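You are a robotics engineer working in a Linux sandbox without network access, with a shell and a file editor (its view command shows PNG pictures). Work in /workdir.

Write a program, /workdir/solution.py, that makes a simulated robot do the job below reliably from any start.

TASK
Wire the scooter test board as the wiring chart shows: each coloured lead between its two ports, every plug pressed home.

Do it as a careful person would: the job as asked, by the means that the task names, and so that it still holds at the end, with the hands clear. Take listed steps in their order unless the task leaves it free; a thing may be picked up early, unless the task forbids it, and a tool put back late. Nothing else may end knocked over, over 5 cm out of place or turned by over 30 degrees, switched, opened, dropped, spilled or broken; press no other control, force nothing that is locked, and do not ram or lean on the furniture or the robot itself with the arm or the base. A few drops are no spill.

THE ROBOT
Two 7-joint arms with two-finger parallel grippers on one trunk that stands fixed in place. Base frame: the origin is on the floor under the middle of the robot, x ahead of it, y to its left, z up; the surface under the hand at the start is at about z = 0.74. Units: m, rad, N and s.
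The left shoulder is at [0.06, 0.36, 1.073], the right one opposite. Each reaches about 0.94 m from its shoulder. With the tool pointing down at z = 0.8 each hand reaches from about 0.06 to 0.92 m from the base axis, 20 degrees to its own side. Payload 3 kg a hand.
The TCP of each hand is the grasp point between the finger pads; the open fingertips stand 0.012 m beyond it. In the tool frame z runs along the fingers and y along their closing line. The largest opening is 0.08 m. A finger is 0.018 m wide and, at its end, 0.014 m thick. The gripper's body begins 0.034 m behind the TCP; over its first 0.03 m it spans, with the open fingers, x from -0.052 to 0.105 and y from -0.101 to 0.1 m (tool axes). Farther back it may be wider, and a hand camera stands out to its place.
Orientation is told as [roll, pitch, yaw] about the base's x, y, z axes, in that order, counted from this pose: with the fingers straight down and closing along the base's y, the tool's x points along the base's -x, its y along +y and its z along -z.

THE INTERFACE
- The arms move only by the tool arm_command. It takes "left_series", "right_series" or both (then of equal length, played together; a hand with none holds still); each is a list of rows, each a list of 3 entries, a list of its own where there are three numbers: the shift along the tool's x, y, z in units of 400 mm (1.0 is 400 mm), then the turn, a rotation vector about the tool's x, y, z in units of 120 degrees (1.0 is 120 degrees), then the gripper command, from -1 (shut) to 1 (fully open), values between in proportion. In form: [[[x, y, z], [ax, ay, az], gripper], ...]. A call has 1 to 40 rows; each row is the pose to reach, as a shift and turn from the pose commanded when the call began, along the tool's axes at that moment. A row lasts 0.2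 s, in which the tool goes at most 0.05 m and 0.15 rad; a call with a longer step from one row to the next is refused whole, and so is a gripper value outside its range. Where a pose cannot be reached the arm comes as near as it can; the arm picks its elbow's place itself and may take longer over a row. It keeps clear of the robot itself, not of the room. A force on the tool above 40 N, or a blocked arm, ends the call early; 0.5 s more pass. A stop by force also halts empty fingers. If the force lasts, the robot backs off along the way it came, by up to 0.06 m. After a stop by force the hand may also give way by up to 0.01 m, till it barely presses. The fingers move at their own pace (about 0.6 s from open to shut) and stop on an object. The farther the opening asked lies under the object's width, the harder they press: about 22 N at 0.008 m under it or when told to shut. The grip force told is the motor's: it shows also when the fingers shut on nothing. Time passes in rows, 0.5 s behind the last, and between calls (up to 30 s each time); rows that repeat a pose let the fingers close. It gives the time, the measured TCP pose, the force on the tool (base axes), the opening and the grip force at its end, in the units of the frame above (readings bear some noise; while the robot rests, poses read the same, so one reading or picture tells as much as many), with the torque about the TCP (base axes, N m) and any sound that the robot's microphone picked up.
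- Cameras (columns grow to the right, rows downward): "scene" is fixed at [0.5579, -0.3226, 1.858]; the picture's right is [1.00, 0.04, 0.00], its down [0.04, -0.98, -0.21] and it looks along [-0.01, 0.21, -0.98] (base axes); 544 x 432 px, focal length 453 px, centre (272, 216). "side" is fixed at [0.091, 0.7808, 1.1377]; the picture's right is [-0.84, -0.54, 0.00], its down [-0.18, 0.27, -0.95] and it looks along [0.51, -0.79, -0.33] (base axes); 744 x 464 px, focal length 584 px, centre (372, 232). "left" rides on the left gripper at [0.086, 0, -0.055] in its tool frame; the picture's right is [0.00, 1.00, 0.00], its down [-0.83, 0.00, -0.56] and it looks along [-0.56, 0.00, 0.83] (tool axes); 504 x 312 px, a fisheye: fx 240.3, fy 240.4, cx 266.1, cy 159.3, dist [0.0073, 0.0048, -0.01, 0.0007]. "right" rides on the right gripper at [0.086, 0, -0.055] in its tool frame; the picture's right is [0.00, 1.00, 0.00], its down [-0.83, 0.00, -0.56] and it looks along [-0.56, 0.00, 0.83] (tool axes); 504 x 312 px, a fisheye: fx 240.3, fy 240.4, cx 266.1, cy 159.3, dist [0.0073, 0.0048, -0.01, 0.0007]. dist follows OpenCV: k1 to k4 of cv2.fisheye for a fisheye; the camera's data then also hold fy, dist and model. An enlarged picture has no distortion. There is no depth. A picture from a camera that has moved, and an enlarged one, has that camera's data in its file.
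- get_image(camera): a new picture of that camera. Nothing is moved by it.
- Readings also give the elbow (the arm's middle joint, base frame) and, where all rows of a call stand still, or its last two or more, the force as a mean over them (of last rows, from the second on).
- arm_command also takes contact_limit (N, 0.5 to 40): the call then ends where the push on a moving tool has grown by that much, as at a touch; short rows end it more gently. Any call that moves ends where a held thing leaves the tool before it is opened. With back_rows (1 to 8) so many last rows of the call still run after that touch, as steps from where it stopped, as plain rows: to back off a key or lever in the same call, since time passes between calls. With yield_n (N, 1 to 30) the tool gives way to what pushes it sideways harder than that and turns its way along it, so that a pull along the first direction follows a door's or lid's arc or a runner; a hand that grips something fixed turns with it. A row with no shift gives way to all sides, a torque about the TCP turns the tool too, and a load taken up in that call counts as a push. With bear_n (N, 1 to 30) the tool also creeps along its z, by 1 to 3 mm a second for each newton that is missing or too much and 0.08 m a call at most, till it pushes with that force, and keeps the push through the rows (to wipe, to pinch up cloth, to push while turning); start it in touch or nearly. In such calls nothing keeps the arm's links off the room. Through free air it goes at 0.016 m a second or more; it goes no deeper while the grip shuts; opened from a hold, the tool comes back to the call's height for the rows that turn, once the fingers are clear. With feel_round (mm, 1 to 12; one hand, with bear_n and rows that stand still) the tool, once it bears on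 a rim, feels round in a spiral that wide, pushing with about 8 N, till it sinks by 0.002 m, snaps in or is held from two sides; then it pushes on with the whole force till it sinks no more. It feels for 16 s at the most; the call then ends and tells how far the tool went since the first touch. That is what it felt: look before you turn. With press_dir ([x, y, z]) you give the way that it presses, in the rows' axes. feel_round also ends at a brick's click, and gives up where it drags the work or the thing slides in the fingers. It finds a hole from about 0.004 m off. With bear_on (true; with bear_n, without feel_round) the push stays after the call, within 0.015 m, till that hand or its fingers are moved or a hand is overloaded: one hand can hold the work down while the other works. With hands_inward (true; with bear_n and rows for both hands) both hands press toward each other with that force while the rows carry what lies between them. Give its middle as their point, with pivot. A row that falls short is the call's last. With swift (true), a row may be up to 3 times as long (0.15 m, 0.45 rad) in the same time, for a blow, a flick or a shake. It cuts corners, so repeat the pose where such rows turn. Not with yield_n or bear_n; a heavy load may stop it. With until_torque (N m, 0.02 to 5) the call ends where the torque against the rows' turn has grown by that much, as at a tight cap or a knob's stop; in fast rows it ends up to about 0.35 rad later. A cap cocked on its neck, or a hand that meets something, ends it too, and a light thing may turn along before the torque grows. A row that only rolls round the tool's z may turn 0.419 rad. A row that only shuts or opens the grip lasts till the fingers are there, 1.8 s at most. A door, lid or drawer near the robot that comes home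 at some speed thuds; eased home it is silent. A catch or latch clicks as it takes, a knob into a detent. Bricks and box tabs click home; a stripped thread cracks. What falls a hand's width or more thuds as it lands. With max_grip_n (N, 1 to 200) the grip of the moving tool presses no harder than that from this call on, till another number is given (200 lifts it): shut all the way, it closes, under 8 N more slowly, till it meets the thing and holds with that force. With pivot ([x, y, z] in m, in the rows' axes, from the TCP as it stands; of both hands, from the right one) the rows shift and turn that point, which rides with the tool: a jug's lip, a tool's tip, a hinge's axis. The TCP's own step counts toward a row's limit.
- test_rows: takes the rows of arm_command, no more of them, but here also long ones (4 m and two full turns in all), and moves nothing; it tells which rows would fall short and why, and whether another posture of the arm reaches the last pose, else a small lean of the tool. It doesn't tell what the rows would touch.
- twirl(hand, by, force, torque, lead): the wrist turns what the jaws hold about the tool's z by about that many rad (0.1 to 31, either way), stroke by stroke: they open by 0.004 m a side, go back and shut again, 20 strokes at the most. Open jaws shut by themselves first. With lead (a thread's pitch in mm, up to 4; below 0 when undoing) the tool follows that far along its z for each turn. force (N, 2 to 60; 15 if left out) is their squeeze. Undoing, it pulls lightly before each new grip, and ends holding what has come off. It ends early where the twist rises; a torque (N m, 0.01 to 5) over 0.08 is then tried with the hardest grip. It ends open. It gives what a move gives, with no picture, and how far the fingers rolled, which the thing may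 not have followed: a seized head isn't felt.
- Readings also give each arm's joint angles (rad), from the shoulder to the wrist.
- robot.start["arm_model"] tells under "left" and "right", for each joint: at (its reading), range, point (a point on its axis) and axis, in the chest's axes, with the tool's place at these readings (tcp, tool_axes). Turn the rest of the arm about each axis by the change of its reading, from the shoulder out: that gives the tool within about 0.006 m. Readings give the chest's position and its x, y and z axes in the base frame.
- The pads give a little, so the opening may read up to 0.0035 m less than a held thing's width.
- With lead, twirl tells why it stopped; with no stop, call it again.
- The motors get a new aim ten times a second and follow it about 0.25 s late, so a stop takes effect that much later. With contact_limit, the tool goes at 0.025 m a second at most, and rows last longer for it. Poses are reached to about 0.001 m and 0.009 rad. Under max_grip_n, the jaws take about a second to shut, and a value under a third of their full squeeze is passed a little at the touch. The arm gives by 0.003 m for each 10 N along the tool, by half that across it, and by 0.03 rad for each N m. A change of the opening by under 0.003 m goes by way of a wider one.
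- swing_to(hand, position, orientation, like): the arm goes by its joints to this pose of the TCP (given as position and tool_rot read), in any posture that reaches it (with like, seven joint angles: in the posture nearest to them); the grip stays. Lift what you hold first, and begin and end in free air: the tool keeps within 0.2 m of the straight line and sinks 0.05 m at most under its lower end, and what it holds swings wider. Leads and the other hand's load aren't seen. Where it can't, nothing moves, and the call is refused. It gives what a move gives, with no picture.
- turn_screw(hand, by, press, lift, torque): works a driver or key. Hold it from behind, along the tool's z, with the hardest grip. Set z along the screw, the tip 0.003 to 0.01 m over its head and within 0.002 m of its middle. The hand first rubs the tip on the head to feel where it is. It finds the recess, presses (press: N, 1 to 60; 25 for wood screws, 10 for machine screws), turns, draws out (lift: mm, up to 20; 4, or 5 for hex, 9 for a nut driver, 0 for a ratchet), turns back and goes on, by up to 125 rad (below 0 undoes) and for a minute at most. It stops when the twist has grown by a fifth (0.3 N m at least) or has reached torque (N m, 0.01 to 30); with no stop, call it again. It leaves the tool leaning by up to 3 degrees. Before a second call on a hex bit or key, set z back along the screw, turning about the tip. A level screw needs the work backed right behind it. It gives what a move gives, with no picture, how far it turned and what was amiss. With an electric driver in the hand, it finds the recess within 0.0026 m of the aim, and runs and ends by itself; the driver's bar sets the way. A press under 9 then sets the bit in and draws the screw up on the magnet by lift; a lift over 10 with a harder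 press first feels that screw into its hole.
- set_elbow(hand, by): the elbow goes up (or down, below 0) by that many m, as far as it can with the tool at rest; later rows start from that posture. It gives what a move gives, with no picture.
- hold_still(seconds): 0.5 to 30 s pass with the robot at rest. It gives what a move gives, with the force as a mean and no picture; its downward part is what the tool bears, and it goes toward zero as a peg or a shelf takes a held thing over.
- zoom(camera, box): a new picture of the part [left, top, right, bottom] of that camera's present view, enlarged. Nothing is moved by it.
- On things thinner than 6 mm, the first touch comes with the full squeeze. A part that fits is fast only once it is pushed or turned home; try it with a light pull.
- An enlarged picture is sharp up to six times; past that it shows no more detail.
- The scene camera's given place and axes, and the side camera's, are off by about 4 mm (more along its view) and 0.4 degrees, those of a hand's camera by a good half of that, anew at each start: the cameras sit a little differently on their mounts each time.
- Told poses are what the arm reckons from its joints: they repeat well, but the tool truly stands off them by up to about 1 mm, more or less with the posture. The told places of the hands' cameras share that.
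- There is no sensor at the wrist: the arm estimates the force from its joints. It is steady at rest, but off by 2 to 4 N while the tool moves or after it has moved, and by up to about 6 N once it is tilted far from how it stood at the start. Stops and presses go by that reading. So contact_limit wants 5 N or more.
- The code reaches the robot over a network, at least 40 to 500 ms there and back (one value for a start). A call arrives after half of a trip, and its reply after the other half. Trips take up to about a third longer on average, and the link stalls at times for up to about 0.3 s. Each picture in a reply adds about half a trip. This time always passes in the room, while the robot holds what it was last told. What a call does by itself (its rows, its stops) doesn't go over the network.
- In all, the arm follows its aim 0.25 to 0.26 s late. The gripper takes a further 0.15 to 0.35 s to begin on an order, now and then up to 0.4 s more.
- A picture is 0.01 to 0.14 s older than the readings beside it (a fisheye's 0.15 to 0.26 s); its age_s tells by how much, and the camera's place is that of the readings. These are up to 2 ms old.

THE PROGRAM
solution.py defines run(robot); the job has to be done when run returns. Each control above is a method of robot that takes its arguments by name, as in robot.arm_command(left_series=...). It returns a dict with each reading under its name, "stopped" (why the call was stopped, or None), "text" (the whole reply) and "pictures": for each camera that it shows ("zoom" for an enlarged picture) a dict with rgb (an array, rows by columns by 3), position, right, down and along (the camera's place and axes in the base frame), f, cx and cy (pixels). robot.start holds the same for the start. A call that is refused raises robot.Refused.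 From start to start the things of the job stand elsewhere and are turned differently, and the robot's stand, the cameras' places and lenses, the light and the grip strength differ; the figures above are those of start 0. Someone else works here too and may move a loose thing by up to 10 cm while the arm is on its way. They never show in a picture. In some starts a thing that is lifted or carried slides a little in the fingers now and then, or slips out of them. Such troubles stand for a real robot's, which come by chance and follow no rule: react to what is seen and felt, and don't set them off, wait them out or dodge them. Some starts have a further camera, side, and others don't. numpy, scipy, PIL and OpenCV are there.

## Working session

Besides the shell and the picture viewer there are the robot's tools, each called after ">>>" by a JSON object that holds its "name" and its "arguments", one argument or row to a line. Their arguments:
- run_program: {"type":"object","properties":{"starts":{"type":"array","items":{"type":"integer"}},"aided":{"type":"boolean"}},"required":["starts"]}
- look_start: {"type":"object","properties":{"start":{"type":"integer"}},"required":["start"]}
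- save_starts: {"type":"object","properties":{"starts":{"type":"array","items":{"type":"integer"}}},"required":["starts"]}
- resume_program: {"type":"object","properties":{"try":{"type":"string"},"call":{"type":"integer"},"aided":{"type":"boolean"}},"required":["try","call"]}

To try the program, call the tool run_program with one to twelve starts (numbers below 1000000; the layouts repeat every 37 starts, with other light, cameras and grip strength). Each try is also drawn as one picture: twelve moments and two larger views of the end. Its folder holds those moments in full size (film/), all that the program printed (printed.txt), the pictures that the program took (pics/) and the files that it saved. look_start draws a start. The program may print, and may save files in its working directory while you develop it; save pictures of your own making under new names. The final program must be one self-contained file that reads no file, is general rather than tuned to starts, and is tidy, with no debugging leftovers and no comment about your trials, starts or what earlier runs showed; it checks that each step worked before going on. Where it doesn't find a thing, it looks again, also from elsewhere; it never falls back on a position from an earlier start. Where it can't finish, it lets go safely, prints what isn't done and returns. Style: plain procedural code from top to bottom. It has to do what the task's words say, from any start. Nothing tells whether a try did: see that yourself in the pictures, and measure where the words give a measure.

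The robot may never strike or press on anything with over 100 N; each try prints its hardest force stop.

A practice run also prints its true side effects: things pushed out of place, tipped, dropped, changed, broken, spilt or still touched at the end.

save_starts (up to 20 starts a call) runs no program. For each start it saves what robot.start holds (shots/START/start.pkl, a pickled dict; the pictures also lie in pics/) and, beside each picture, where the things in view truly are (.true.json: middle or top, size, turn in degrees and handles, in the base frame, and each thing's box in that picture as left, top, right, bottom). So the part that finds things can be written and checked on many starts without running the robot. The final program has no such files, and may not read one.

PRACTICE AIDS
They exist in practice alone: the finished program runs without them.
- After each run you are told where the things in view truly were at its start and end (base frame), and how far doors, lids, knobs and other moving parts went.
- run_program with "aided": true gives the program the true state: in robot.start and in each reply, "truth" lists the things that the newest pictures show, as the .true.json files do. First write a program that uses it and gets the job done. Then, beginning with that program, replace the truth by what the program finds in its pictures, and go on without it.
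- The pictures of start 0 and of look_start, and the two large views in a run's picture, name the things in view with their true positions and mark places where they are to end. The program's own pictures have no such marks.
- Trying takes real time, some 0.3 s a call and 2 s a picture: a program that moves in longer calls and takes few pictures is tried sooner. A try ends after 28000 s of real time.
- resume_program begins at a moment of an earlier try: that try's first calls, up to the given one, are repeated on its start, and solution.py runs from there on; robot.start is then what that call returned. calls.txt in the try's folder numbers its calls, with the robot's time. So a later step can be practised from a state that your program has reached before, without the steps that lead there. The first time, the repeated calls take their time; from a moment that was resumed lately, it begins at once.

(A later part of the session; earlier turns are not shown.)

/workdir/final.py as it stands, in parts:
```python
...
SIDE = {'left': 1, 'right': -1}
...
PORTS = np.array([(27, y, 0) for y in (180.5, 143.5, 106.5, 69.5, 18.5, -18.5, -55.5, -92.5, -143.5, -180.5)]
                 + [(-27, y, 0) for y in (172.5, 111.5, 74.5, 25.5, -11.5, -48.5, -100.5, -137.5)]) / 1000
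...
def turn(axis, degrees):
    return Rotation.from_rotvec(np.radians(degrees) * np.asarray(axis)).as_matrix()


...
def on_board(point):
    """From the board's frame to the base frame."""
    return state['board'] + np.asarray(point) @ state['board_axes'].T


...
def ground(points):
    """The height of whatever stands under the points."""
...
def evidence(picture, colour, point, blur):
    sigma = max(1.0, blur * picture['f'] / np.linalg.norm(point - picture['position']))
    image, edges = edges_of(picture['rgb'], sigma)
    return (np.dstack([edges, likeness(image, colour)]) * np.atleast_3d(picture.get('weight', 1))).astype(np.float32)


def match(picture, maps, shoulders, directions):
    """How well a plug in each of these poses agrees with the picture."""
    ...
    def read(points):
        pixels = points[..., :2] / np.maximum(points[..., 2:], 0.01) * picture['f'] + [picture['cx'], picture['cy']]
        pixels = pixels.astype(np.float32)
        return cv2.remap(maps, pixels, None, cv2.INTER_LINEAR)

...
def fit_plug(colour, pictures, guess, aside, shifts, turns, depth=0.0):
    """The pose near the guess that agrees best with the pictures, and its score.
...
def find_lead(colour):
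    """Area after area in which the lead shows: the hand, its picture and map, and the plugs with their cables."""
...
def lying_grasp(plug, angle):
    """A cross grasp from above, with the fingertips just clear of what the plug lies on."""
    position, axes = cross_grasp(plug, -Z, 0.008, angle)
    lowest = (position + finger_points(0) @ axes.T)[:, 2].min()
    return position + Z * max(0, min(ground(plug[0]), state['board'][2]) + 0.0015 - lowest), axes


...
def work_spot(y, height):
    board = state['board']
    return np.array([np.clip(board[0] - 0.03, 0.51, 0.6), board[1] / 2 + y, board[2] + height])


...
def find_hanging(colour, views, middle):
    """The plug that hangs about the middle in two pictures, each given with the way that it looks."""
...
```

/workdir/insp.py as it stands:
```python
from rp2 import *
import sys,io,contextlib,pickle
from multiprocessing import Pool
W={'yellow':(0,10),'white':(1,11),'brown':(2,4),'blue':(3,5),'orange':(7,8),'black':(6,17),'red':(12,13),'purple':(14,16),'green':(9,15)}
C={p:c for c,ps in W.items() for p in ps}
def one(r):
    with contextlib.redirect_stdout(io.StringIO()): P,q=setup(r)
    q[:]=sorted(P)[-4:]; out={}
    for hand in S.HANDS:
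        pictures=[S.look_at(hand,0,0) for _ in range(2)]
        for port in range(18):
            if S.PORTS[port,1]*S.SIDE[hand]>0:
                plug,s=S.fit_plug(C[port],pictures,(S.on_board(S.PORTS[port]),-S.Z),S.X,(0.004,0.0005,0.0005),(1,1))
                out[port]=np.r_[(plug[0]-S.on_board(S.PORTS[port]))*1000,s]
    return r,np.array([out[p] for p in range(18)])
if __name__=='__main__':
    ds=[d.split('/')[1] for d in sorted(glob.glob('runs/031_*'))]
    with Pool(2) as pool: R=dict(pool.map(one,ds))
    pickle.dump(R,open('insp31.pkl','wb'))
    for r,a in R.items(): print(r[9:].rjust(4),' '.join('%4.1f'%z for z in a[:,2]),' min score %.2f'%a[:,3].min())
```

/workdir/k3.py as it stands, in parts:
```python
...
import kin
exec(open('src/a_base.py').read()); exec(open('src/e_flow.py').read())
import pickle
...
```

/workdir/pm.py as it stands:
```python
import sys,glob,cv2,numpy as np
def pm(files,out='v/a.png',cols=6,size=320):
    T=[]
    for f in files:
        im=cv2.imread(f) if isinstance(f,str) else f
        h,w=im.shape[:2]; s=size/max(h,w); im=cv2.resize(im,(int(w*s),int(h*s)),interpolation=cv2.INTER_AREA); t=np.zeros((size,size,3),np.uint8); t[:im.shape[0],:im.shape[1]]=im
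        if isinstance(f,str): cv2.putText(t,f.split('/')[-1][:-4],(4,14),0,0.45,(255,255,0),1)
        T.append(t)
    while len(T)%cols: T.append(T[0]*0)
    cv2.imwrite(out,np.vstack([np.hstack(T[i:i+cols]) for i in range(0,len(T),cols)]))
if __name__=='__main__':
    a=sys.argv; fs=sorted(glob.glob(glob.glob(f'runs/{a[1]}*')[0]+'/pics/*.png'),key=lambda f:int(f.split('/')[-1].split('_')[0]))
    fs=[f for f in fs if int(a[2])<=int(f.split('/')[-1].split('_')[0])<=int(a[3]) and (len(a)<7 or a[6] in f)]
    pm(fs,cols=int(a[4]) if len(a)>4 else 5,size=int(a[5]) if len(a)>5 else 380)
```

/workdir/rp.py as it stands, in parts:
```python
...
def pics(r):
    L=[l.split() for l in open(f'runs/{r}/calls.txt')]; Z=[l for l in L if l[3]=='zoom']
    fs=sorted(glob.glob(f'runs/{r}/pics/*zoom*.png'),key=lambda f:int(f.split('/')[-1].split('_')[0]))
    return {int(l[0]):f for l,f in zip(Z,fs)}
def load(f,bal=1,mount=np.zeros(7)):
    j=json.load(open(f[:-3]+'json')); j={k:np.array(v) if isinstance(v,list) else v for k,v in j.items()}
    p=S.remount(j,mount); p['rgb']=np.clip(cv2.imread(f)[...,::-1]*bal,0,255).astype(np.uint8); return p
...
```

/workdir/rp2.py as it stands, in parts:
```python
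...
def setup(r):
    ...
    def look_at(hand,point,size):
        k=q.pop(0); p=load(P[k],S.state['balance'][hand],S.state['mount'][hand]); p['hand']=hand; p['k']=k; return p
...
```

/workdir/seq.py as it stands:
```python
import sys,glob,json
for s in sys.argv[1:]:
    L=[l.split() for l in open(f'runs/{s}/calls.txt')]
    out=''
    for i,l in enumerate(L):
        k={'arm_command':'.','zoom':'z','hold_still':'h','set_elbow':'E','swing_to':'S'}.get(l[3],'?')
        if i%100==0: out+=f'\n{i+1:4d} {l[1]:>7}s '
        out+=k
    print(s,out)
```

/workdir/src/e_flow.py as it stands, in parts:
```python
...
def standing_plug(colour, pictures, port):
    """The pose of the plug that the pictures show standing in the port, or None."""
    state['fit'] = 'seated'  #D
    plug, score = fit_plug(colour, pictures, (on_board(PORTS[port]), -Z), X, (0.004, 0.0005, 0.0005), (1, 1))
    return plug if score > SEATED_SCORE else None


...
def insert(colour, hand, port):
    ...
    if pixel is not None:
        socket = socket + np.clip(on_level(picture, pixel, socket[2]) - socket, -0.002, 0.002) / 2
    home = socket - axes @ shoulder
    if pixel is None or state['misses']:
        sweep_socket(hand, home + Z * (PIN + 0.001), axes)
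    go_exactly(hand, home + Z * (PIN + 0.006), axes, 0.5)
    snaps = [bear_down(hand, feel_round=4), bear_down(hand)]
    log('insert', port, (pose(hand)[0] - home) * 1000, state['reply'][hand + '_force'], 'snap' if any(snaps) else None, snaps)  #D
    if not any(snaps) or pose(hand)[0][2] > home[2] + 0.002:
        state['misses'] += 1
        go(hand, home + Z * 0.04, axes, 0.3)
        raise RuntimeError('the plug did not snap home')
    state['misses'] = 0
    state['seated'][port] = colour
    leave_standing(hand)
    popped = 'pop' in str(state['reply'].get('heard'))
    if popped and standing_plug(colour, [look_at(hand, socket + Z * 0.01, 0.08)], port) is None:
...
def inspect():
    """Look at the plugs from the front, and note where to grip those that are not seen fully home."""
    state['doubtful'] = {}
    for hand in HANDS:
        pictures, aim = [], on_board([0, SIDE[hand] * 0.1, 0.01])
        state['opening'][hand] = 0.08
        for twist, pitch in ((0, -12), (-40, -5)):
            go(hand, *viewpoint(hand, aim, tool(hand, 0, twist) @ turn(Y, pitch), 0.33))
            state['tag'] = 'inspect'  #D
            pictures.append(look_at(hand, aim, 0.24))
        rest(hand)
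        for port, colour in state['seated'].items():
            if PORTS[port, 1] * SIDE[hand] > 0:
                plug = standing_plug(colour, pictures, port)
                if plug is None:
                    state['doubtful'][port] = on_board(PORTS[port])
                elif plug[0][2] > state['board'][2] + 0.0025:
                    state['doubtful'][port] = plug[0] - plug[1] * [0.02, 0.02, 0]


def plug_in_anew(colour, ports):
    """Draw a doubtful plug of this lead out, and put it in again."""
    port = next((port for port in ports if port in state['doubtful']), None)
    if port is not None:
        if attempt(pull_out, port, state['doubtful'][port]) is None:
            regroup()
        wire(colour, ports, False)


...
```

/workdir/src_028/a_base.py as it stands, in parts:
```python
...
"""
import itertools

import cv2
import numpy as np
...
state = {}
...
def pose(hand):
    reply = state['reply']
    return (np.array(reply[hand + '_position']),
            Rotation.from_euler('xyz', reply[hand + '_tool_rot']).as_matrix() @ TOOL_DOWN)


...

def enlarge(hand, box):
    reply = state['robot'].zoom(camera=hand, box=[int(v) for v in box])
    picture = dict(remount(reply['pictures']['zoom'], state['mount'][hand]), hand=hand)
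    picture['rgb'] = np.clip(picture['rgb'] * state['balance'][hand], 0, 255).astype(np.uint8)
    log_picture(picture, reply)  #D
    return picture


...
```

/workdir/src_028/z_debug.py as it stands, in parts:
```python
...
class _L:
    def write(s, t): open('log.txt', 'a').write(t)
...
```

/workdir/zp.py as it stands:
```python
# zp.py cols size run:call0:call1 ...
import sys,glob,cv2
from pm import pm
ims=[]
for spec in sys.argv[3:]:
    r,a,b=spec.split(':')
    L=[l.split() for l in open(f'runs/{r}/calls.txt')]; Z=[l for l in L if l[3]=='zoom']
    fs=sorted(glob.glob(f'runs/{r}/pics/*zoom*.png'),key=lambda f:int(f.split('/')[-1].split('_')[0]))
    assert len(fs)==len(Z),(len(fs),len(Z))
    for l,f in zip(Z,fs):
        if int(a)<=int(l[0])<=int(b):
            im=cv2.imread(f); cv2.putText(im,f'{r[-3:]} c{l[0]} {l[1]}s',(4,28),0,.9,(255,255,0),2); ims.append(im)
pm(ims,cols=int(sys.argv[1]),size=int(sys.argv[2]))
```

View /workdir/v/a.png

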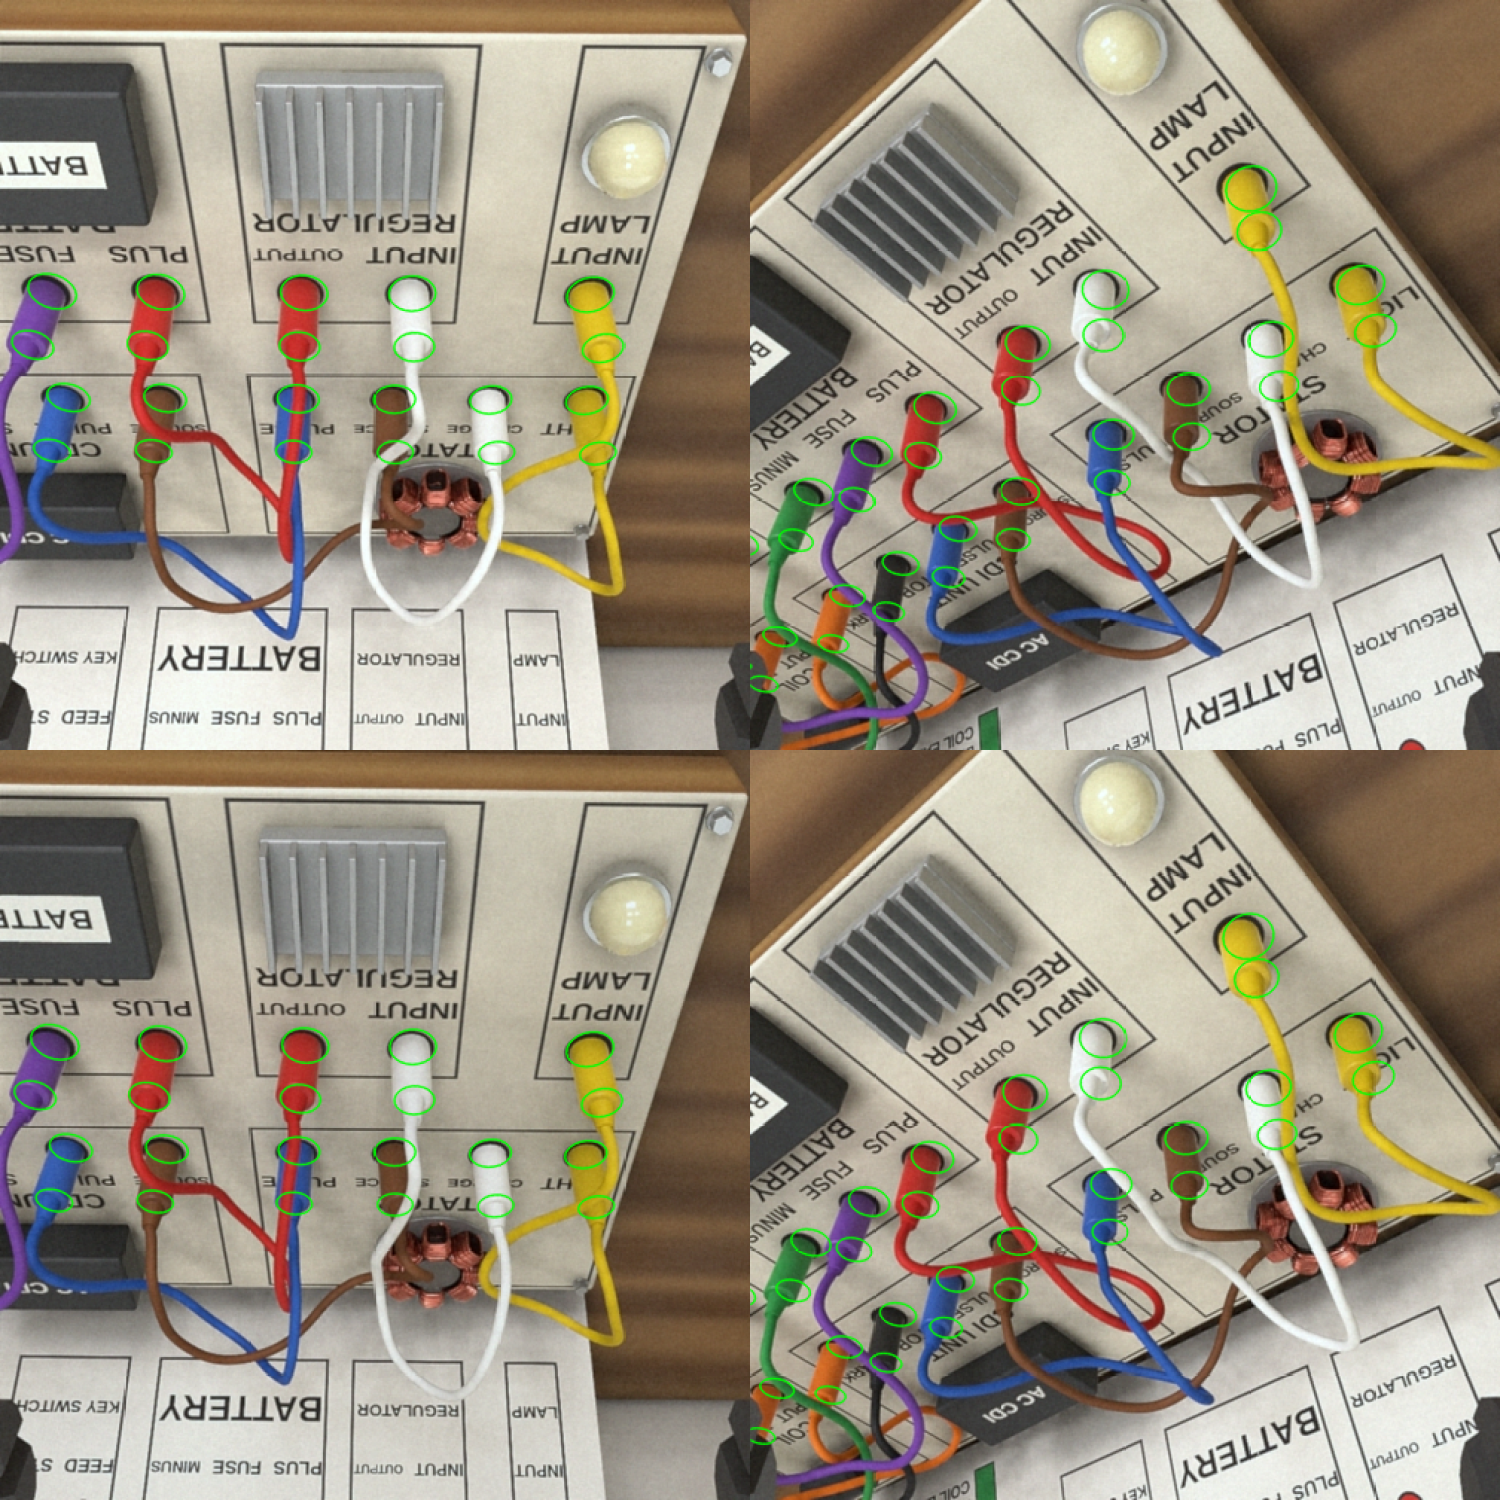

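```bash
cd /workdir && cat > st2.py <<'P'
from rp import *
import sys
np.set_printoptions(precision=2,suppress=True,linewidth=200)
for d in sorted(glob.glob('runs/031_*'))+sorted(glob.glob('runs/028_*')):
    r=d.split('/')[1]; P=pics(r); L={int(l.split()[0]):l.split() for l in open(d+'/calls.txt')}
    out=[];ages=[];dt=[]
    for k in P:
        if L[k-1][3]=='arm_command' and L.get(k+1,[0]*4)[3]=='hold_still':
            a,b=(cv2.imread(P[j],0).astype(np.float32) for j in (k,k+2))
            ja,jb=(json.load(open(P[j][:-3]+'json')) for j in (k,k+2))
            if a.shape!=b.shape: continue
            (dx,dy),c=cv2.phaseCorrelate(a,b,cv2.createHanningWindow(a.shape[::-1],cv2.CV_32F))
            told=np.linalg.norm(np.array(ja['along'])-jb['along'])*1000
            out.append(np.hypot(dx,dy)/ja['f']*1000); ages.append(ja.get('age_s',-1)); dt.append(float(L[k][1])-float(L[k-1][1]))
    print(r,'dt %.2f age %.2f'%(np.median(dt),np.median(ages)),'mrad',np.array(out))
P
python3 st2.py; cat $(ls runs/031_start7414/pics/*zoom.json | tail -1)
```

```text
031_start7402 dt 0.10 age 0.23 mrad [2.86 0.37 2.49 1.1  2.25 4.03 3.05 3.07 1.85 8.55 7.21]
031_start7404 dt 0.30 age 0.20 mrad [0.63 1.14 0.83 0.83 1.36 1.48 2.11 0.41 2.09 0.06 0.13 1.81 0.99 0.17]
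031_start7406 dt 0.10 age 0.18 mrad [1.35 2.27 4.21 0.3  1.99 0.66 0.6  1.62 3.7  2.39]
031_start7408 dt 0.40 age 0.20 mrad [0.52 0.22 0.29 0.59 0.13 0.19 0.01 0.01 0.16 0.29 0.02]
031_start7410 dt 0.40 age 0.18 mrad [0.08 0.09 0.53 0.12 0.1  0.09 0.27 0.11 0.36 0.15 0.05]
031_start7411 dt 0.10 age 0.23 mrad [2.65 2.12 1.01 2.73 1.66 2.62 3.33 1.84 3.88 1.87]
031_start7413 dt 0.20 age 0.24 mrad [2.64 1.64 0.19 0.49 1.2  2.49 2.71 0.25 0.12 2.81 1.29 1.74]
031_start7414 dt 0.20 age 0.23 mrad [0.48 1.78 3.14 1.39 1.18 1.49 1.57 1.35 0.31 0.46 2.55 0.34 0.23 2.63]
031_start7415 dt 0.10 age 0.19 mrad [2.64 2.5  3.98 2.32 2.62 2.49 0.44 2.72 4.27 2.07]
031_start7417 dt 0.20 age 0.21 mrad [0.34 1.73 2.19 1.87 2.42 0.34 3.59 2.51 1.62 0.31 2.64 1.27 2.03]
031_start7420 dt 0.10 age 0.21 mrad [4.71 2.35 0.19 2.34 1.85 2.41 1.46 1.99 1.81 2.86]
031_start7436 dt 0.25 age 0.22 mrad [1.53 2.21 0.6  0.91 2.43 1.89 1.39 0.07 0.38 2.09 0.54 0.52]
028_start219 dt 0.25 age 0.23 mrad [0.65 1.35 1.   1.95 1.06 1.53 1.86 2.52 1.26 0.75]
028_start220 dt 0.40 age 0.23 mrad [0.26 0.74 0.16 1.39 0.38 0.61 0.29 0.21 0.25 0.52 7.96]
028_start221 dt 0.30 age 0.22 mrad [2.7  0.33 0.4  0.85 0.86 0.42 0.28 1.53 0.19 0.36 0.69 2.38]
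028_start3700 dt 0.10 age 0.23 mrad [4.39 2.83 2.66 2.63 2.61 2.87 1.52 2.84 3.52 2.38]
028_start3701 dt 0.40 age 0.22 mrad [0.42 0.1  0.52 0.48 0.56 0.15 0.28 0.75 0.31 0.95]
028_start3703 dt 0.10 age 0.23 mrad [1.86 0.29 0.56 3.32 3.59 2.41 2.48 1.81 2.83 3.56 2.42]
028_start3705 dt 0.40 age 0.19 mrad [0.05 0.22 0.24 0.14 1.11 0.28 0.01 0.1  0.49 0.78 0.09]
028_start3707 dt 0.10 age 0.23 mrad [0.68 0.29 1.43 1.17 2.92 1.89 3.23 2.02 0.75 3.39 3.36]
028_start3709 dt 0.10 age 0.21 mrad [0.11 2.09 0.09 2.81 0.79 1.8  1.66 1.57 2.38 1.93 1.31 1.96]
028_start3712 dt 0.30 age 0.18 mrad [1.5  0.47 0.14 1.32 1.47 0.23 0.16 0.2  0.04 1.33 1.71]
028_start3719 dt 0.10 age 0.23 mrad [3.92 2.01 4.86 0.3  1.58 2.03 5.94 4.39 1.28 4.16 4.41 3.11]
028_start3727 dt 0.20 age 0.20 mrad [0.76 1.48 2.99 1.82 2.18 1.96 0.64 1.2  2.51 1.53]
{"position": [0.5152, -0.2569, 1.0275], "right": [-0.6442, 0.7649, 0.0005], "down": [0.591, 0.4973, 0.6352], "along": [0.4856, 0.4095, -0.7723], "f": 631.0, "cx": 253.7, "cy": 254.4, "age_s": 0.232}
```

```bash
cd /workdir && nproc && cat > i3.py <<'P'
from rp2 import *
from insp import C
import io,contextlib,pickle
from multiprocessing import Pool
def one(r):
    with contextlib.redirect_stdout(io.StringIO()): P,q=setup(r)
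    q[:]=sorted(P)[-4:]; out={}
    for hand in S.HANDS:
        pictures=[S.look_at(hand,0,0) for _ in range(2)]
        for port in range(18):
            if S.PORTS[port,1]*S.SIDE[hand]>0:
                row=[]
                for pp in (pictures,pictures[:1],pictures[1:]):
                    plug,s=S.fit_plug(C[port],pp,(S.on_board(S.PORTS[port]),-S.Z),S.X,(0.004,0.0005,0.0005),(1,1))
                    row.append(np.r_[(plug[0]-S.on_board(S.PORTS[port]))*1000,s])
                out[port]=row
    return r,np.array([out[p] for p in range(18)])
if __name__=='__main__':
    ds=[d.split('/')[1] for d in sorted(glob.glob('runs/028_*')+glob.glob('runs/031_*'))]
    with Pool(2) as pool: R=dict(pool.map(one,ds))
    pickle.dump(R,open('i3.pkl','wb'))
P
time python3 i3.py; cat > i4.py <<'P'
import pickle,numpy as np, final as S
np.set_printoptions(precision=1,suppress=True,linewidth=200)
R=pickle.load(open('i3.pkl','rb')); names=list(R); A=np.array([R[n] for n in names]); left=S.PORTS[:,1]>0
z=A[...,2].copy()
for m in (left,~left): z[:,m]-=np.median(z[:,m],1,keepdims=True)
for nm,v in (('both',z[...,0]),('a',z[...,1]),('b',z[...,2]),('mean',z[...,1:].mean(-1)),('min',z[...,1:].min(-1)),('min3',z.min(-1))):
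    o=np.argsort(-v.ravel())[:7]; print(nm,'sd %.2f'%v.std(),[(names[i//18][9:],int(i%18),round(float(v.ravel()[i]),1)) for i in o])
print(np.sort(A[:,:,0,3].ravel())[:5]*100,np.sort(A[:,:,1:,3].max(-1).ravel())[:5]*100)
P
python3 i4.py
```

```text
2
both sd 0.90 [('221', 1, 3.9), ('3703', 8, 3.2), ('7411', 9, 2.9), ('3707', 7, 2.7), ('7411', 6, 2.7), ('219', 14, 2.4), ('7414', 8, 2.4)]
a sd 0.92 [('3719', 5, 3.4), ('3709', 11, 3.1), ('3719', 14, 3.0), ('3703', 14, 2.9), ('3705', 1, 2.8), ('221', 1, 2.7), ('7404', 5, 2.7)]
b sd 1.07 [('221', 1, 4.4), ('7436', 10, 3.2), ('7414', 12, 3.1), ('7417', 4, 3.0), ('3719', 5, 2.8), ('7414', 4, 2.8), ('3719', 14, 2.7)]
mean sd 0.85 [('221', 1, 3.6), ('3719', 5, 3.1), ('3719', 14, 2.9), ('3709', 11, 2.7), ('7436', 10, 2.5), ('7410', 14, 2.5), ('3705', 1, 2.5)]
min sd 0.89 [('3719', 5, 2.8), ('221', 1, 2.7), ('3719', 14, 2.7), ('7410', 14, 2.3), ('7413', 14, 2.3), ('3709', 11, 2.3), ('7414', 9, 2.3)]
min3 sd 0.82 [('221', 1, 2.7), ('3705', 1, 1.7), ('7410', 14, 1.6), ('7410', 7, 1.6), ('3712', 16, 1.6), ('7414', 9, 1.6), ('7413', 3, 1.5)]
[46.7 47.2 48.5 49.1 51.1] [57.8 58.3 59.3 60.4 61.2]
real	6m18.809s
user	11m2.676s
sys	1m16.854s
```

```bash
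cd /workdir && python3 - <<'P'
p='src/e_flow.py'; s=open(p).read()
old=s[s.index("        for port, colour in state['seated'].items():\n            if PORTS[port, 1] * SIDE[hand] > 0:"):s.index("def plug_in_anew")]
new='''        plugs = {port: standing_plug(colour, pictures, port)
                 for port, colour in state['seated'].items() if PORTS[port, 1] * SIDE[hand] > 0}
        usual = max(state['board'][2], np.median([plug[0][2] for plug in plugs.values() if plug] or [0]))
        for port, plug in plugs.items():
            if plug is None:
                state['doubtful'][port] = on_board(PORTS[port])
            elif plug[0][2] > usual + 0.0025:
                state['doubtful'][port] = plug[0] - plug[1] * [0.02, 0.02, 0]


'''
s=s.replace(old,new).replace("pose(hand)[0][2] > home[2] + 0.002:","pose(hand)[0][2] > home[2] + 0.0025:")
open(p,'w').write(s)
p='src/a_base.py'; s=open(p).read()
s=s.replace("import itertools\n","import itertools\nimport time\n")
s=s.replace('''def enlarge(hand, box):
''','''def enlarge(hand, box):
    """A picture is a little older than the camera's told place, so the arm is first given time to settle."""
    time.sleep(0.4)
''')
open(p,'w').write(s)
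P
python3 seq.py 031_start7402; python3 seq.py 031_start7413; python3 zp.py 6 300 031_start7414:483:513
```

```text
031_start7402 
   1     2.1s ..z.z.z.z.z.....z.z.z.z.z.....z..z.z.zzz.z......EEEz.zz.....zhzhz.zz.....zzz......z.zz.....zzz......
 101   160.2s ...S.zzzzz.zzz.z......z.zz.....zhzhzhz.EEEzz........zhzhz.Ezz.....zzz.......z.zz.......zzz.......S.z
 201   319.7s zz.z......EEEz.zz.....zhzhz.zz.....zzz.......z.zz.......zzz.......S.zzz.z......z.zz.....zhzhz.zz....
 301   478.7s zzz......z.zz.....zzz..........zzz.z......z.zz.....zhzhzhz.zz....zzz......z.zz.....zzz........zzz.z.
 401   645.1s .....EEEz.zz......zhzhzhzhz.zz....zzz......z.zz.......zzz.......S.zzz.z......zhzhzhz.EEEzz........z.
 501   809.5s zz.....zhzhz.EEzz....zzz........z.zz.....zzz.........zzz.z......z.zz.......zhzhz.zz.....zzz........z
 601   968.2s .zz.......zzz.......S.zzz.z......EEEz.zz......zhzhz.zz....zzz......z.zz......zzz........S.z.z..z.z..
 701  1137.5s S
031_start7413 
   1     2.2s ..z.z.z.z.z.....z.z.z.z.z.....z..z.z.zzz.z......z.zz.....zhzhz.zz....zzz......z.zz.....zzz.......S.z
 101   175.8s zzzz.zzzzz.z......z.zz......zhzhzhz.zz.....zzz......z.zz......zzz.........S.zzz.z......zhzhzhzhzhz.z
 201   342.3s z.......z.zz.....zhzhz.zz.....zzz........z.zz.....zzz.........SS.zzz.z......z.zz.....zhzhz.zz....zzz
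 301   514.0s .......z.zz.....zzz..........zzz.z........zzz.z......z.zz......zhzhz.zz......zzz......z.zz.......zzz
 401   689.2s ........S.zzz.z......z.zz......zhzhzhz.zz.......S.zhzhz.zz....zzz......EEEz.zz......zzz.......S.zzz.
 501   865.2s z......zhzhzhz.zz.........z.zz.....zhzhz.zz.....zzz........EEEz.zz.....zzz.........S.zzz.z......z.zz
 601  1034.6s .......zhzhz.zz......zzz......z.zz......zzz........zzz.z......z.zz.......zhzhz.zz....zzz......z.zz..
 701  1203.4s .....zzz........S.z.z..z.z..
```

View /workdir/v/a.png

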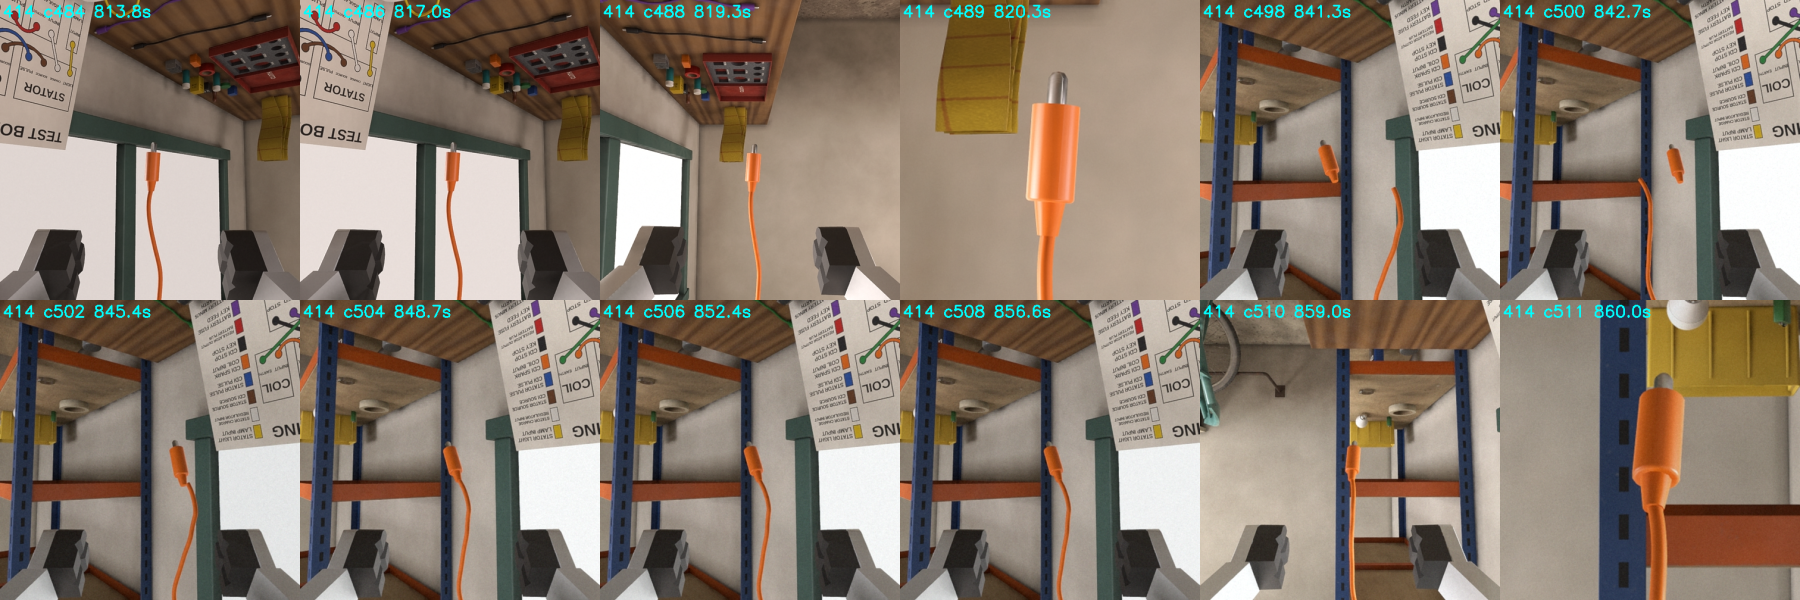

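```bash
cd /workdir && python3 zp.py 6 300 031_start7402:138:154 031_start7413:438:453 031_start7414:39:56 031_start7414:216:234
```

```text
(no output)
```

View /workdir/v/a.png

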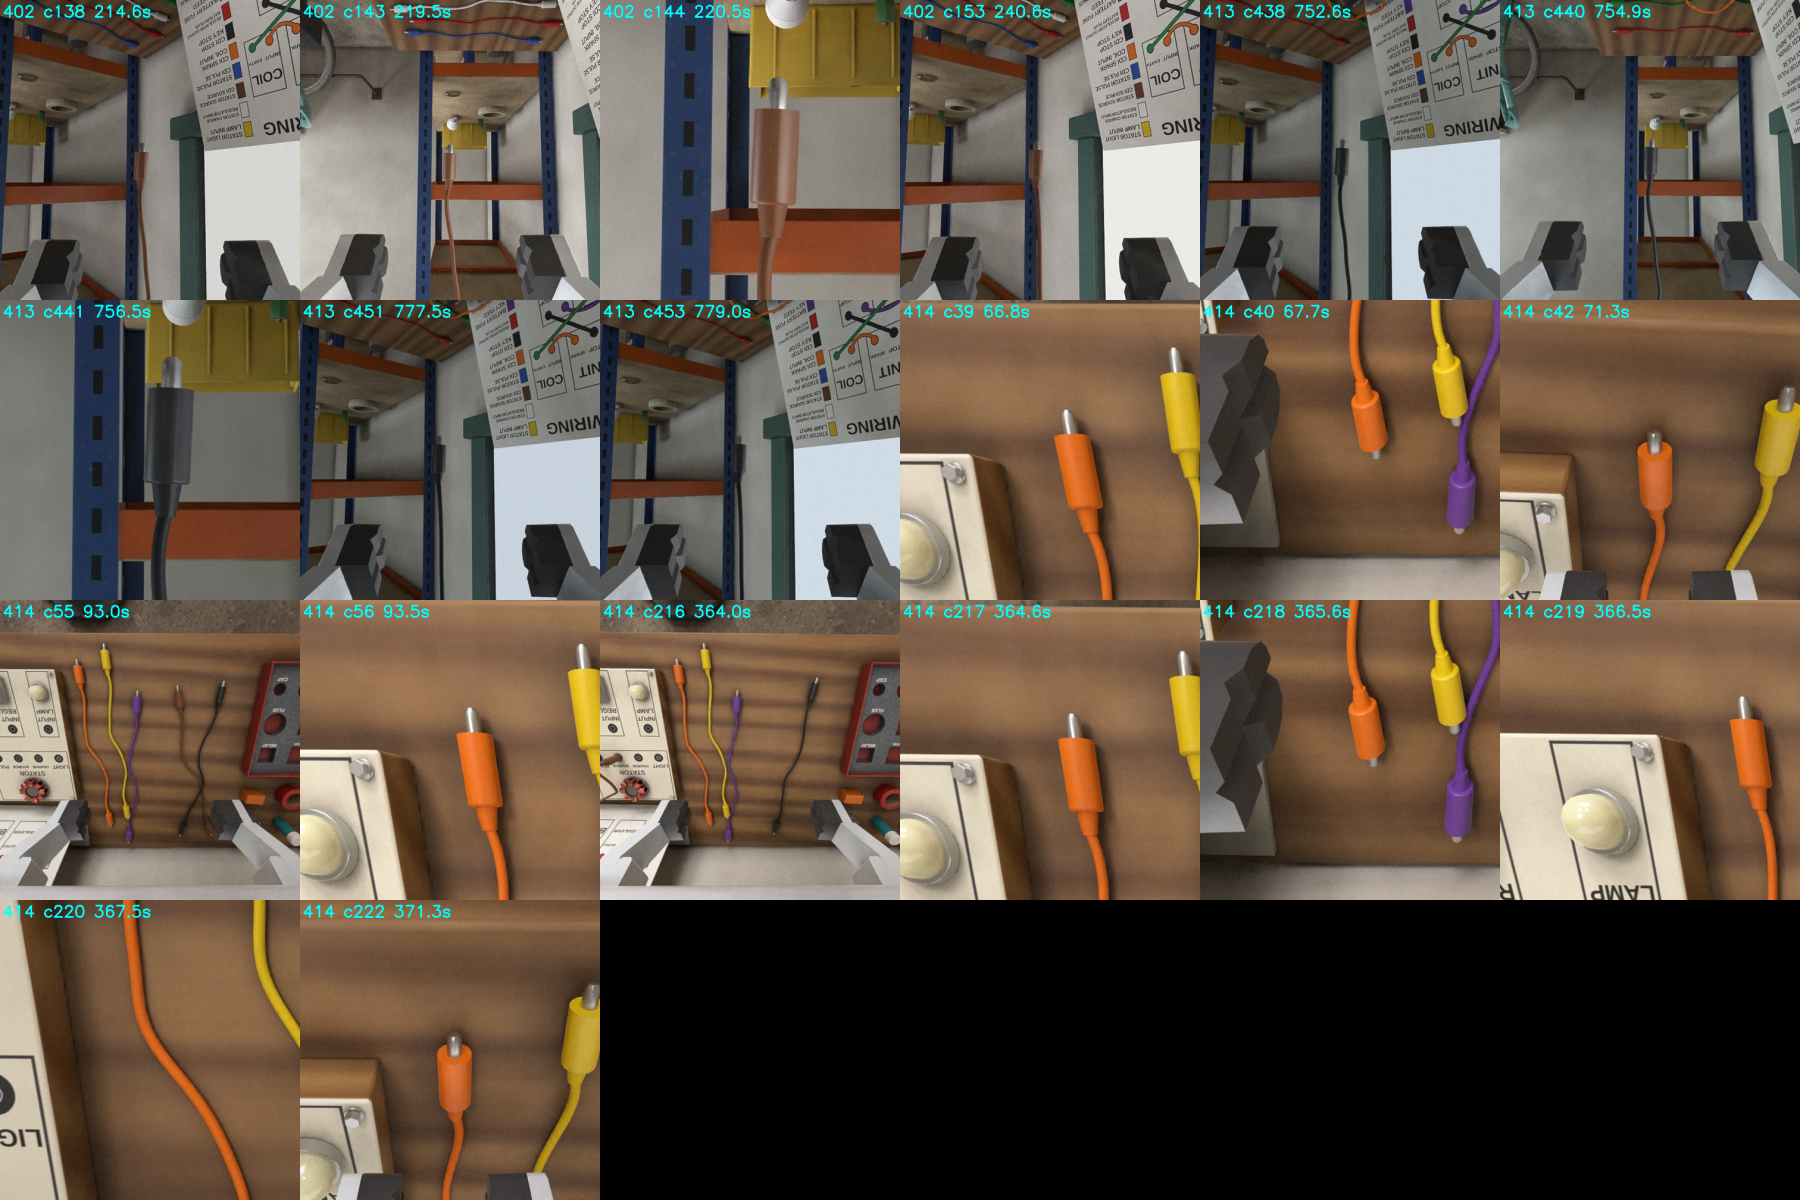

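```bash
cd /workdir && cat > i5.py <<'P'
from rp2 import *
f0=S.fit_plug
def fp(colour,pictures,guess,*a):
    plug,s=f0(colour,pictures,guess,*a); mid=plug[0]-plug[1]*0.013
    each=[float(S.match(p,S.evidence(p,colour,mid,0.00025),plug[0][None],plug[1][None])[0]) for p in pictures]
    print('  fit',[p['k'] for p in pictures],'%.2f'%s,np.round(each,2),'mid',mid,plug[1],'moved',(plug[0]-guess[0])*1000); return plug,s
P,q=setup('031_start7414'); S.fit_plug=fp
for ks in ((38,39,40,42),(216,217,218,219,220,222)):
    q[:]=ks[:-1]; S.state['surveys']={}
    hand,picture,standing,ends=next(S.find_lead('orange'))
    plug,close,cable=min(ends,key=lambda e:e[0][0][0]); q[:]=ks[-1:]
    c=S.look_at('left',0,0)
    plug,s=fp('orange',[close,c],plug,np.cross(S.Z,plug[1]),(0.0015,0.0015,0.001),(3,6),0.006)
    print(S.lying_grasp(plug,10))
for r,colour,ks in (('031_start7402','brown',(138,143,144)),('031_start7402','brown',(157,160,161)),('031_start7413','black',(438,440,441)),('031_start7413','black',(455,457,458))):
    S.fit_plug=f0; P,q=setup(r); S.fit_plug=fp; q[:]=[min(P,key=lambda k:abs(k-j)) for j in ks]; print(q)
    a,b,c=(S.look_at('left',0,0) for _ in range(3)); side=-1
    middle=S.work_spot(side*0.06,0.3); aslant=S.turn(S.Z,-side*35)
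    plug=S.find_hanging(colour,[(a,aslant@S.Y*side),(b,S.Y*side)],middle)
    fp(colour,[a,c],plug,S.X,(0.002,0.002,0.004),(4,8))
P
python3 i5.py
```

```text
[ 0.6756 -0.0212  0.7643] {'left': array([-0.    ,  0.0006, -0.0023, -0.0042, -0.0016, -0.0035, -0.0071]), 'right': array([ 0.0009,  0.0007,  0.0015, -0.0054, -0.0003,  0.0006, -0.0001])} {'left': array([0.9681, 1.    , 1.0212]), 'right': array([0.9273, 1.    , 1.0491])}
  fit [39] 0.81 [0.83] mid [0.5595 0.211  0.7468] [ 0.9984  0.0563 -0.0063] moved [ 0.1135  0.6337 -0.1137]
  fit [39] 1.05 [1.13] mid [0.5595 0.2109 0.7468] [-0.9932 -0.0398  0.1094] moved [ 0.1988 -0.6746  1.4271]
  fit [40] 1.01 [1.07] mid [0.8548 0.2342 0.7468] [ 0.9973  0.0711 -0.0209] moved [-2.5029  1.3295 -0.2499]
  fit [40] 0.97 [1.03] mid [0.8549 0.2343 0.7467] [-0.9953 -0.0954  0.014 ] moved [-2.3003 -0.7745  0.1297]
  fit [39, 42] 0.86 [1.1  0.65] mid [0.5596 0.2116 0.7483] [-0.9921 -0.0253  0.1232] moved [0.1203 0.8148 1.6809]
(array([0.5463, 0.2112, 0.7579]), array([[-0.9984, -0.0255,  0.0509],
       [-0.0255,  0.9997,  0.0013],
       [-0.0509,  0.    , -0.9987]]))
  fit [217] 0.77 [0.82] mid [0.5599 0.2084 0.7468] [ 0.9991  0.0182 -0.0384] moved [ 1.6851  0.8106 -0.5384]
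  fit [217] 1.10 [1.17] mid [0.5597 0.2083 0.7468] [-0.9955  0.0009  0.0947] moved [1.5275 0.5218 1.2424]
  fit [218] 1.00 [1.04] mid [0.8536 0.2345 0.7468] [ 0.9973  0.0673 -0.0307] moved [-0.4521  0.4781 -0.4214]
  fit [218] 1.00 [1.05] mid [0.8538 0.2346 0.7468] [-0.9962 -0.0826  0.0272] moved [-0.1143 -1.4566  0.3942]
  fit [219] 0.40 [0.49] mid [0.5689 0.1766 0.7466] [ 0.9993 -0.0081 -0.0367] moved [ 1.5973 -2.2191 -0.6801]
  fit [219] 0.44 [0.53] mid [0.5684 0.1767 0.7468] [-0.9992  0.0347  0.0207] moved [0.7276 2.9602 0.278 ]
  fit [220] 0.35 [0.47] mid [0.6926 0.2186 0.7469] [0.8253 0.5563 0.0974] moved [3.6404 1.5642 1.3721]
  fit [220] 0.36 [0.48] mid [0.6959 0.2207 0.747 ] [-0.8185 -0.5701 -0.0712] moved [ 2.3428  8.9957 -0.6979]
  fit [217, 222] 0.88 [1.15 0.67] mid [0.56   0.2095 0.7493] [-0.9957  0.0133  0.0917] moved [0.2711 1.3169 2.4667]
(array([0.5464, 0.2097, 0.7585]), array([[-0.9965,  0.0134,  0.0826],
       [ 0.0133,  0.9999, -0.0011],
       [-0.0826,  0.    , -0.9966]]))
[ 0.5253 -0.0197  0.7643] {'left': array([-0.0001, -0.0022,  0.0047, -0.0015,  0.0031, -0.0031, -0.    ]), 'right': array([-0.0034,  0.0018, -0.0038, -0.0027,  0.0013,  0.0008, -0.    ])} {'left': array([1.0068, 1.    , 0.98  ]), 'right': array([0.9777, 1.    , 0.9922])}
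[138, 143, 144]
  fit [143, 138] 1.01 [0.84 1.2 ] mid [ 0.5029 -0.0761  1.0769] [ 0.0021  0.0158 -0.9999] moved [-0.0003 -6.052  -0.982 ]
  fit [138, 144] 0.95 [1.19 0.71] mid [ 0.5027 -0.0755  1.0768] [-0.0028  0.0267 -0.9996] moved [-0.337   0.7525 -0.0666]
[ 0.5253 -0.0197  0.7643] {'left': array([-0.0001, -0.0022,  0.0047, -0.0015,  0.0031, -0.0031, -0.    ]), 'right': array([-0.0034,  0.0018, -0.0038, -0.0027,  0.0013,  0.0008, -0.    ])} {'left': array([1.0068, 1.    , 0.98  ]), 'right': array([0.9777, 1.    , 0.9922])}
[157, 160, 161]
  fit [160, 157] 1.24 [1.23 1.28] mid [ 0.5023 -0.0808  1.0747] [ 0.0009  0.0031 -1.    ] moved [ -0.6253 -10.8897  -0.9949]
  fit [157, 161] 1.23 [1.28 1.19] mid [ 0.5024 -0.081   1.0747] [-0.0026  0.0094 -1.    ] moved [ 0.0468 -0.1281 -0.0225]
[ 0.6251 -0.1203  0.7643] {'left': array([-0.    ,  0.0031,  0.0036, -0.0003,  0.0012, -0.0021, -0.0011]), 'right': array([-0.0017,  0.0005, -0.0013,  0.0031, -0.0009, -0.0001,  0.0005])} {'left': array([1.0332, 1.    , 0.981 ]), 'right': array([1.0056, 1.    , 1.0027])}
[438, 440, 441]
  fit [438, 440] 0.47 [0.61 0.37] mid [ 0.6766 -0.0579  1.1465] [-0.2215 -0.2997 -0.928 ] moved [-3.5586  0.8166 -1.1639]
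  fit [440, 438] 1.22 [1.26 1.43] mid [ 0.5952 -0.1345  1.0764] [ 0.0069  0.0465 -0.9989] moved [  5.0425 -13.7683  -5.7734]
  fit [438, 441] 1.33 [1.39 1.29] mid [ 0.5949 -0.1341  1.0767] [ 0.0174  0.0357 -0.9992] moved [-0.1597  0.2413  0.3154]
[ 0.6251 -0.1203  0.7643] {'left': array([-0.    ,  0.0031,  0.0036, -0.0003,  0.0012, -0.0021, -0.0011]), 'right': array([-0.0017,  0.0005, -0.0013,  0.0031, -0.0009, -0.0001,  0.0005])} {'left': array([1.0332, 1.    , 0.981 ]), 'right': array([1.0056, 1.    , 1.0027])}
[455, 457, 458]
  fit [455, 457] 0.41 [0.53 0.35] mid [ 0.6757 -0.0558  1.1447] [-0.2993 -0.2029 -0.9323] moved [-6.3814  3.6039 -2.5904]
  fit [457, 455] 0.53 [0.44 0.82] mid [ 0.5423 -0.065   1.1511] [ 0.1239 -0.2623 -0.957 ] moved [ 13.4973  51.7133 -21.527 ]
  fit [455, 457] 1.15 [1.17 1.16] mid [ 0.5875 -0.1316  1.0753] [ 0.0125  0.0382 -0.9992] moved [ 2.7351 -3.8496 -0.35  ]
  fit [455, 458] 1.25 [1.1  1.42] mid [ 0.5874 -0.1315  1.0752] [ 0.0347  0.0483 -0.9982] moved [ 0.213   0.2659 -0.1034]
```

```bash
cd /workdir && python3 - <<'P'
p='src/d_pick.py'; s=open(p).read()
a="position + Z * max(0, min(ground(plug[0]), state['board'][2]) + 0.0015 - lowest), axes"
assert a in s
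s=s.replace(a,a.replace('max(0,','max(-0.003,'))
open(p,'w').write(s)
P
./final.sh && cp final.py solution.py && cp final.py sol_032.py && diff sol_031.py sol_032.py
```

```text
unused ['run']
undefined set()
1473 lines; >120: 0 max 120 
keys ['balance', 'board', 'board_axes', 'catches', 'colour', 'doubtful', 'drags', 'hang', 'hold', 'in_hand', 'lens', 'mishaps', 'misses', 'mount', 'opening', 'reply', 'robot', 'seated', 'surveys', 'tried', 'wiring']
7a8
> import time
291a293,294
>     """A picture is a little older than the camera's told place, so the arm is first given time to settle."""
>     time.sleep(0.4)
750c753
<     return position + Z * max(0, min(ground(plug[0]), state['board'][2]) + 0.0015 - lowest), axes
---
>     return position + Z * max(-0.003, min(ground(plug[0]), state['board'][2]) + 0.0015 - lowest), axes
1244c1247
<     if not any(snaps) or pose(hand)[0][2] > home[2] + 0.002:
---
>     if not any(snaps) or pose(hand)[0][2] > home[2] + 0.0025:
1415,1421c1418,1425
<         for port, colour in state['seated'].items():
<             if PORTS[port, 1] * SIDE[hand] > 0:
<                 plug = standing_plug(colour, pictures, port)
<                 if plug is None:
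<                     state['doubtful'][port] = on_board(PORTS[port])
<                 elif plug[0][2] > state['board'][2] + 0.0025:
<                     state['doubtful'][port] = plug[0] - plug[1] * [0.02, 0.02, 0]
---
>         plugs = {port: standing_plug(colour, pictures, port)
>                  for port, colour in state['seated'].items() if PORTS[port, 1] * SIDE[hand] > 0}
>         usual = max(state['board'][2], np.median([plug[0][2] for plug in plugs.values() if plug] or [0]))
>         for port, plug in plugs.items():
>             if plug is None:
>                 state['doubtful'][port] = on_board(PORTS[port])
>             elif plug[0][2] > usual + 0.0025:
>                 state['doubtful'][port] = plug[0] - plug[1] * [0.02, 0.02, 0]
```

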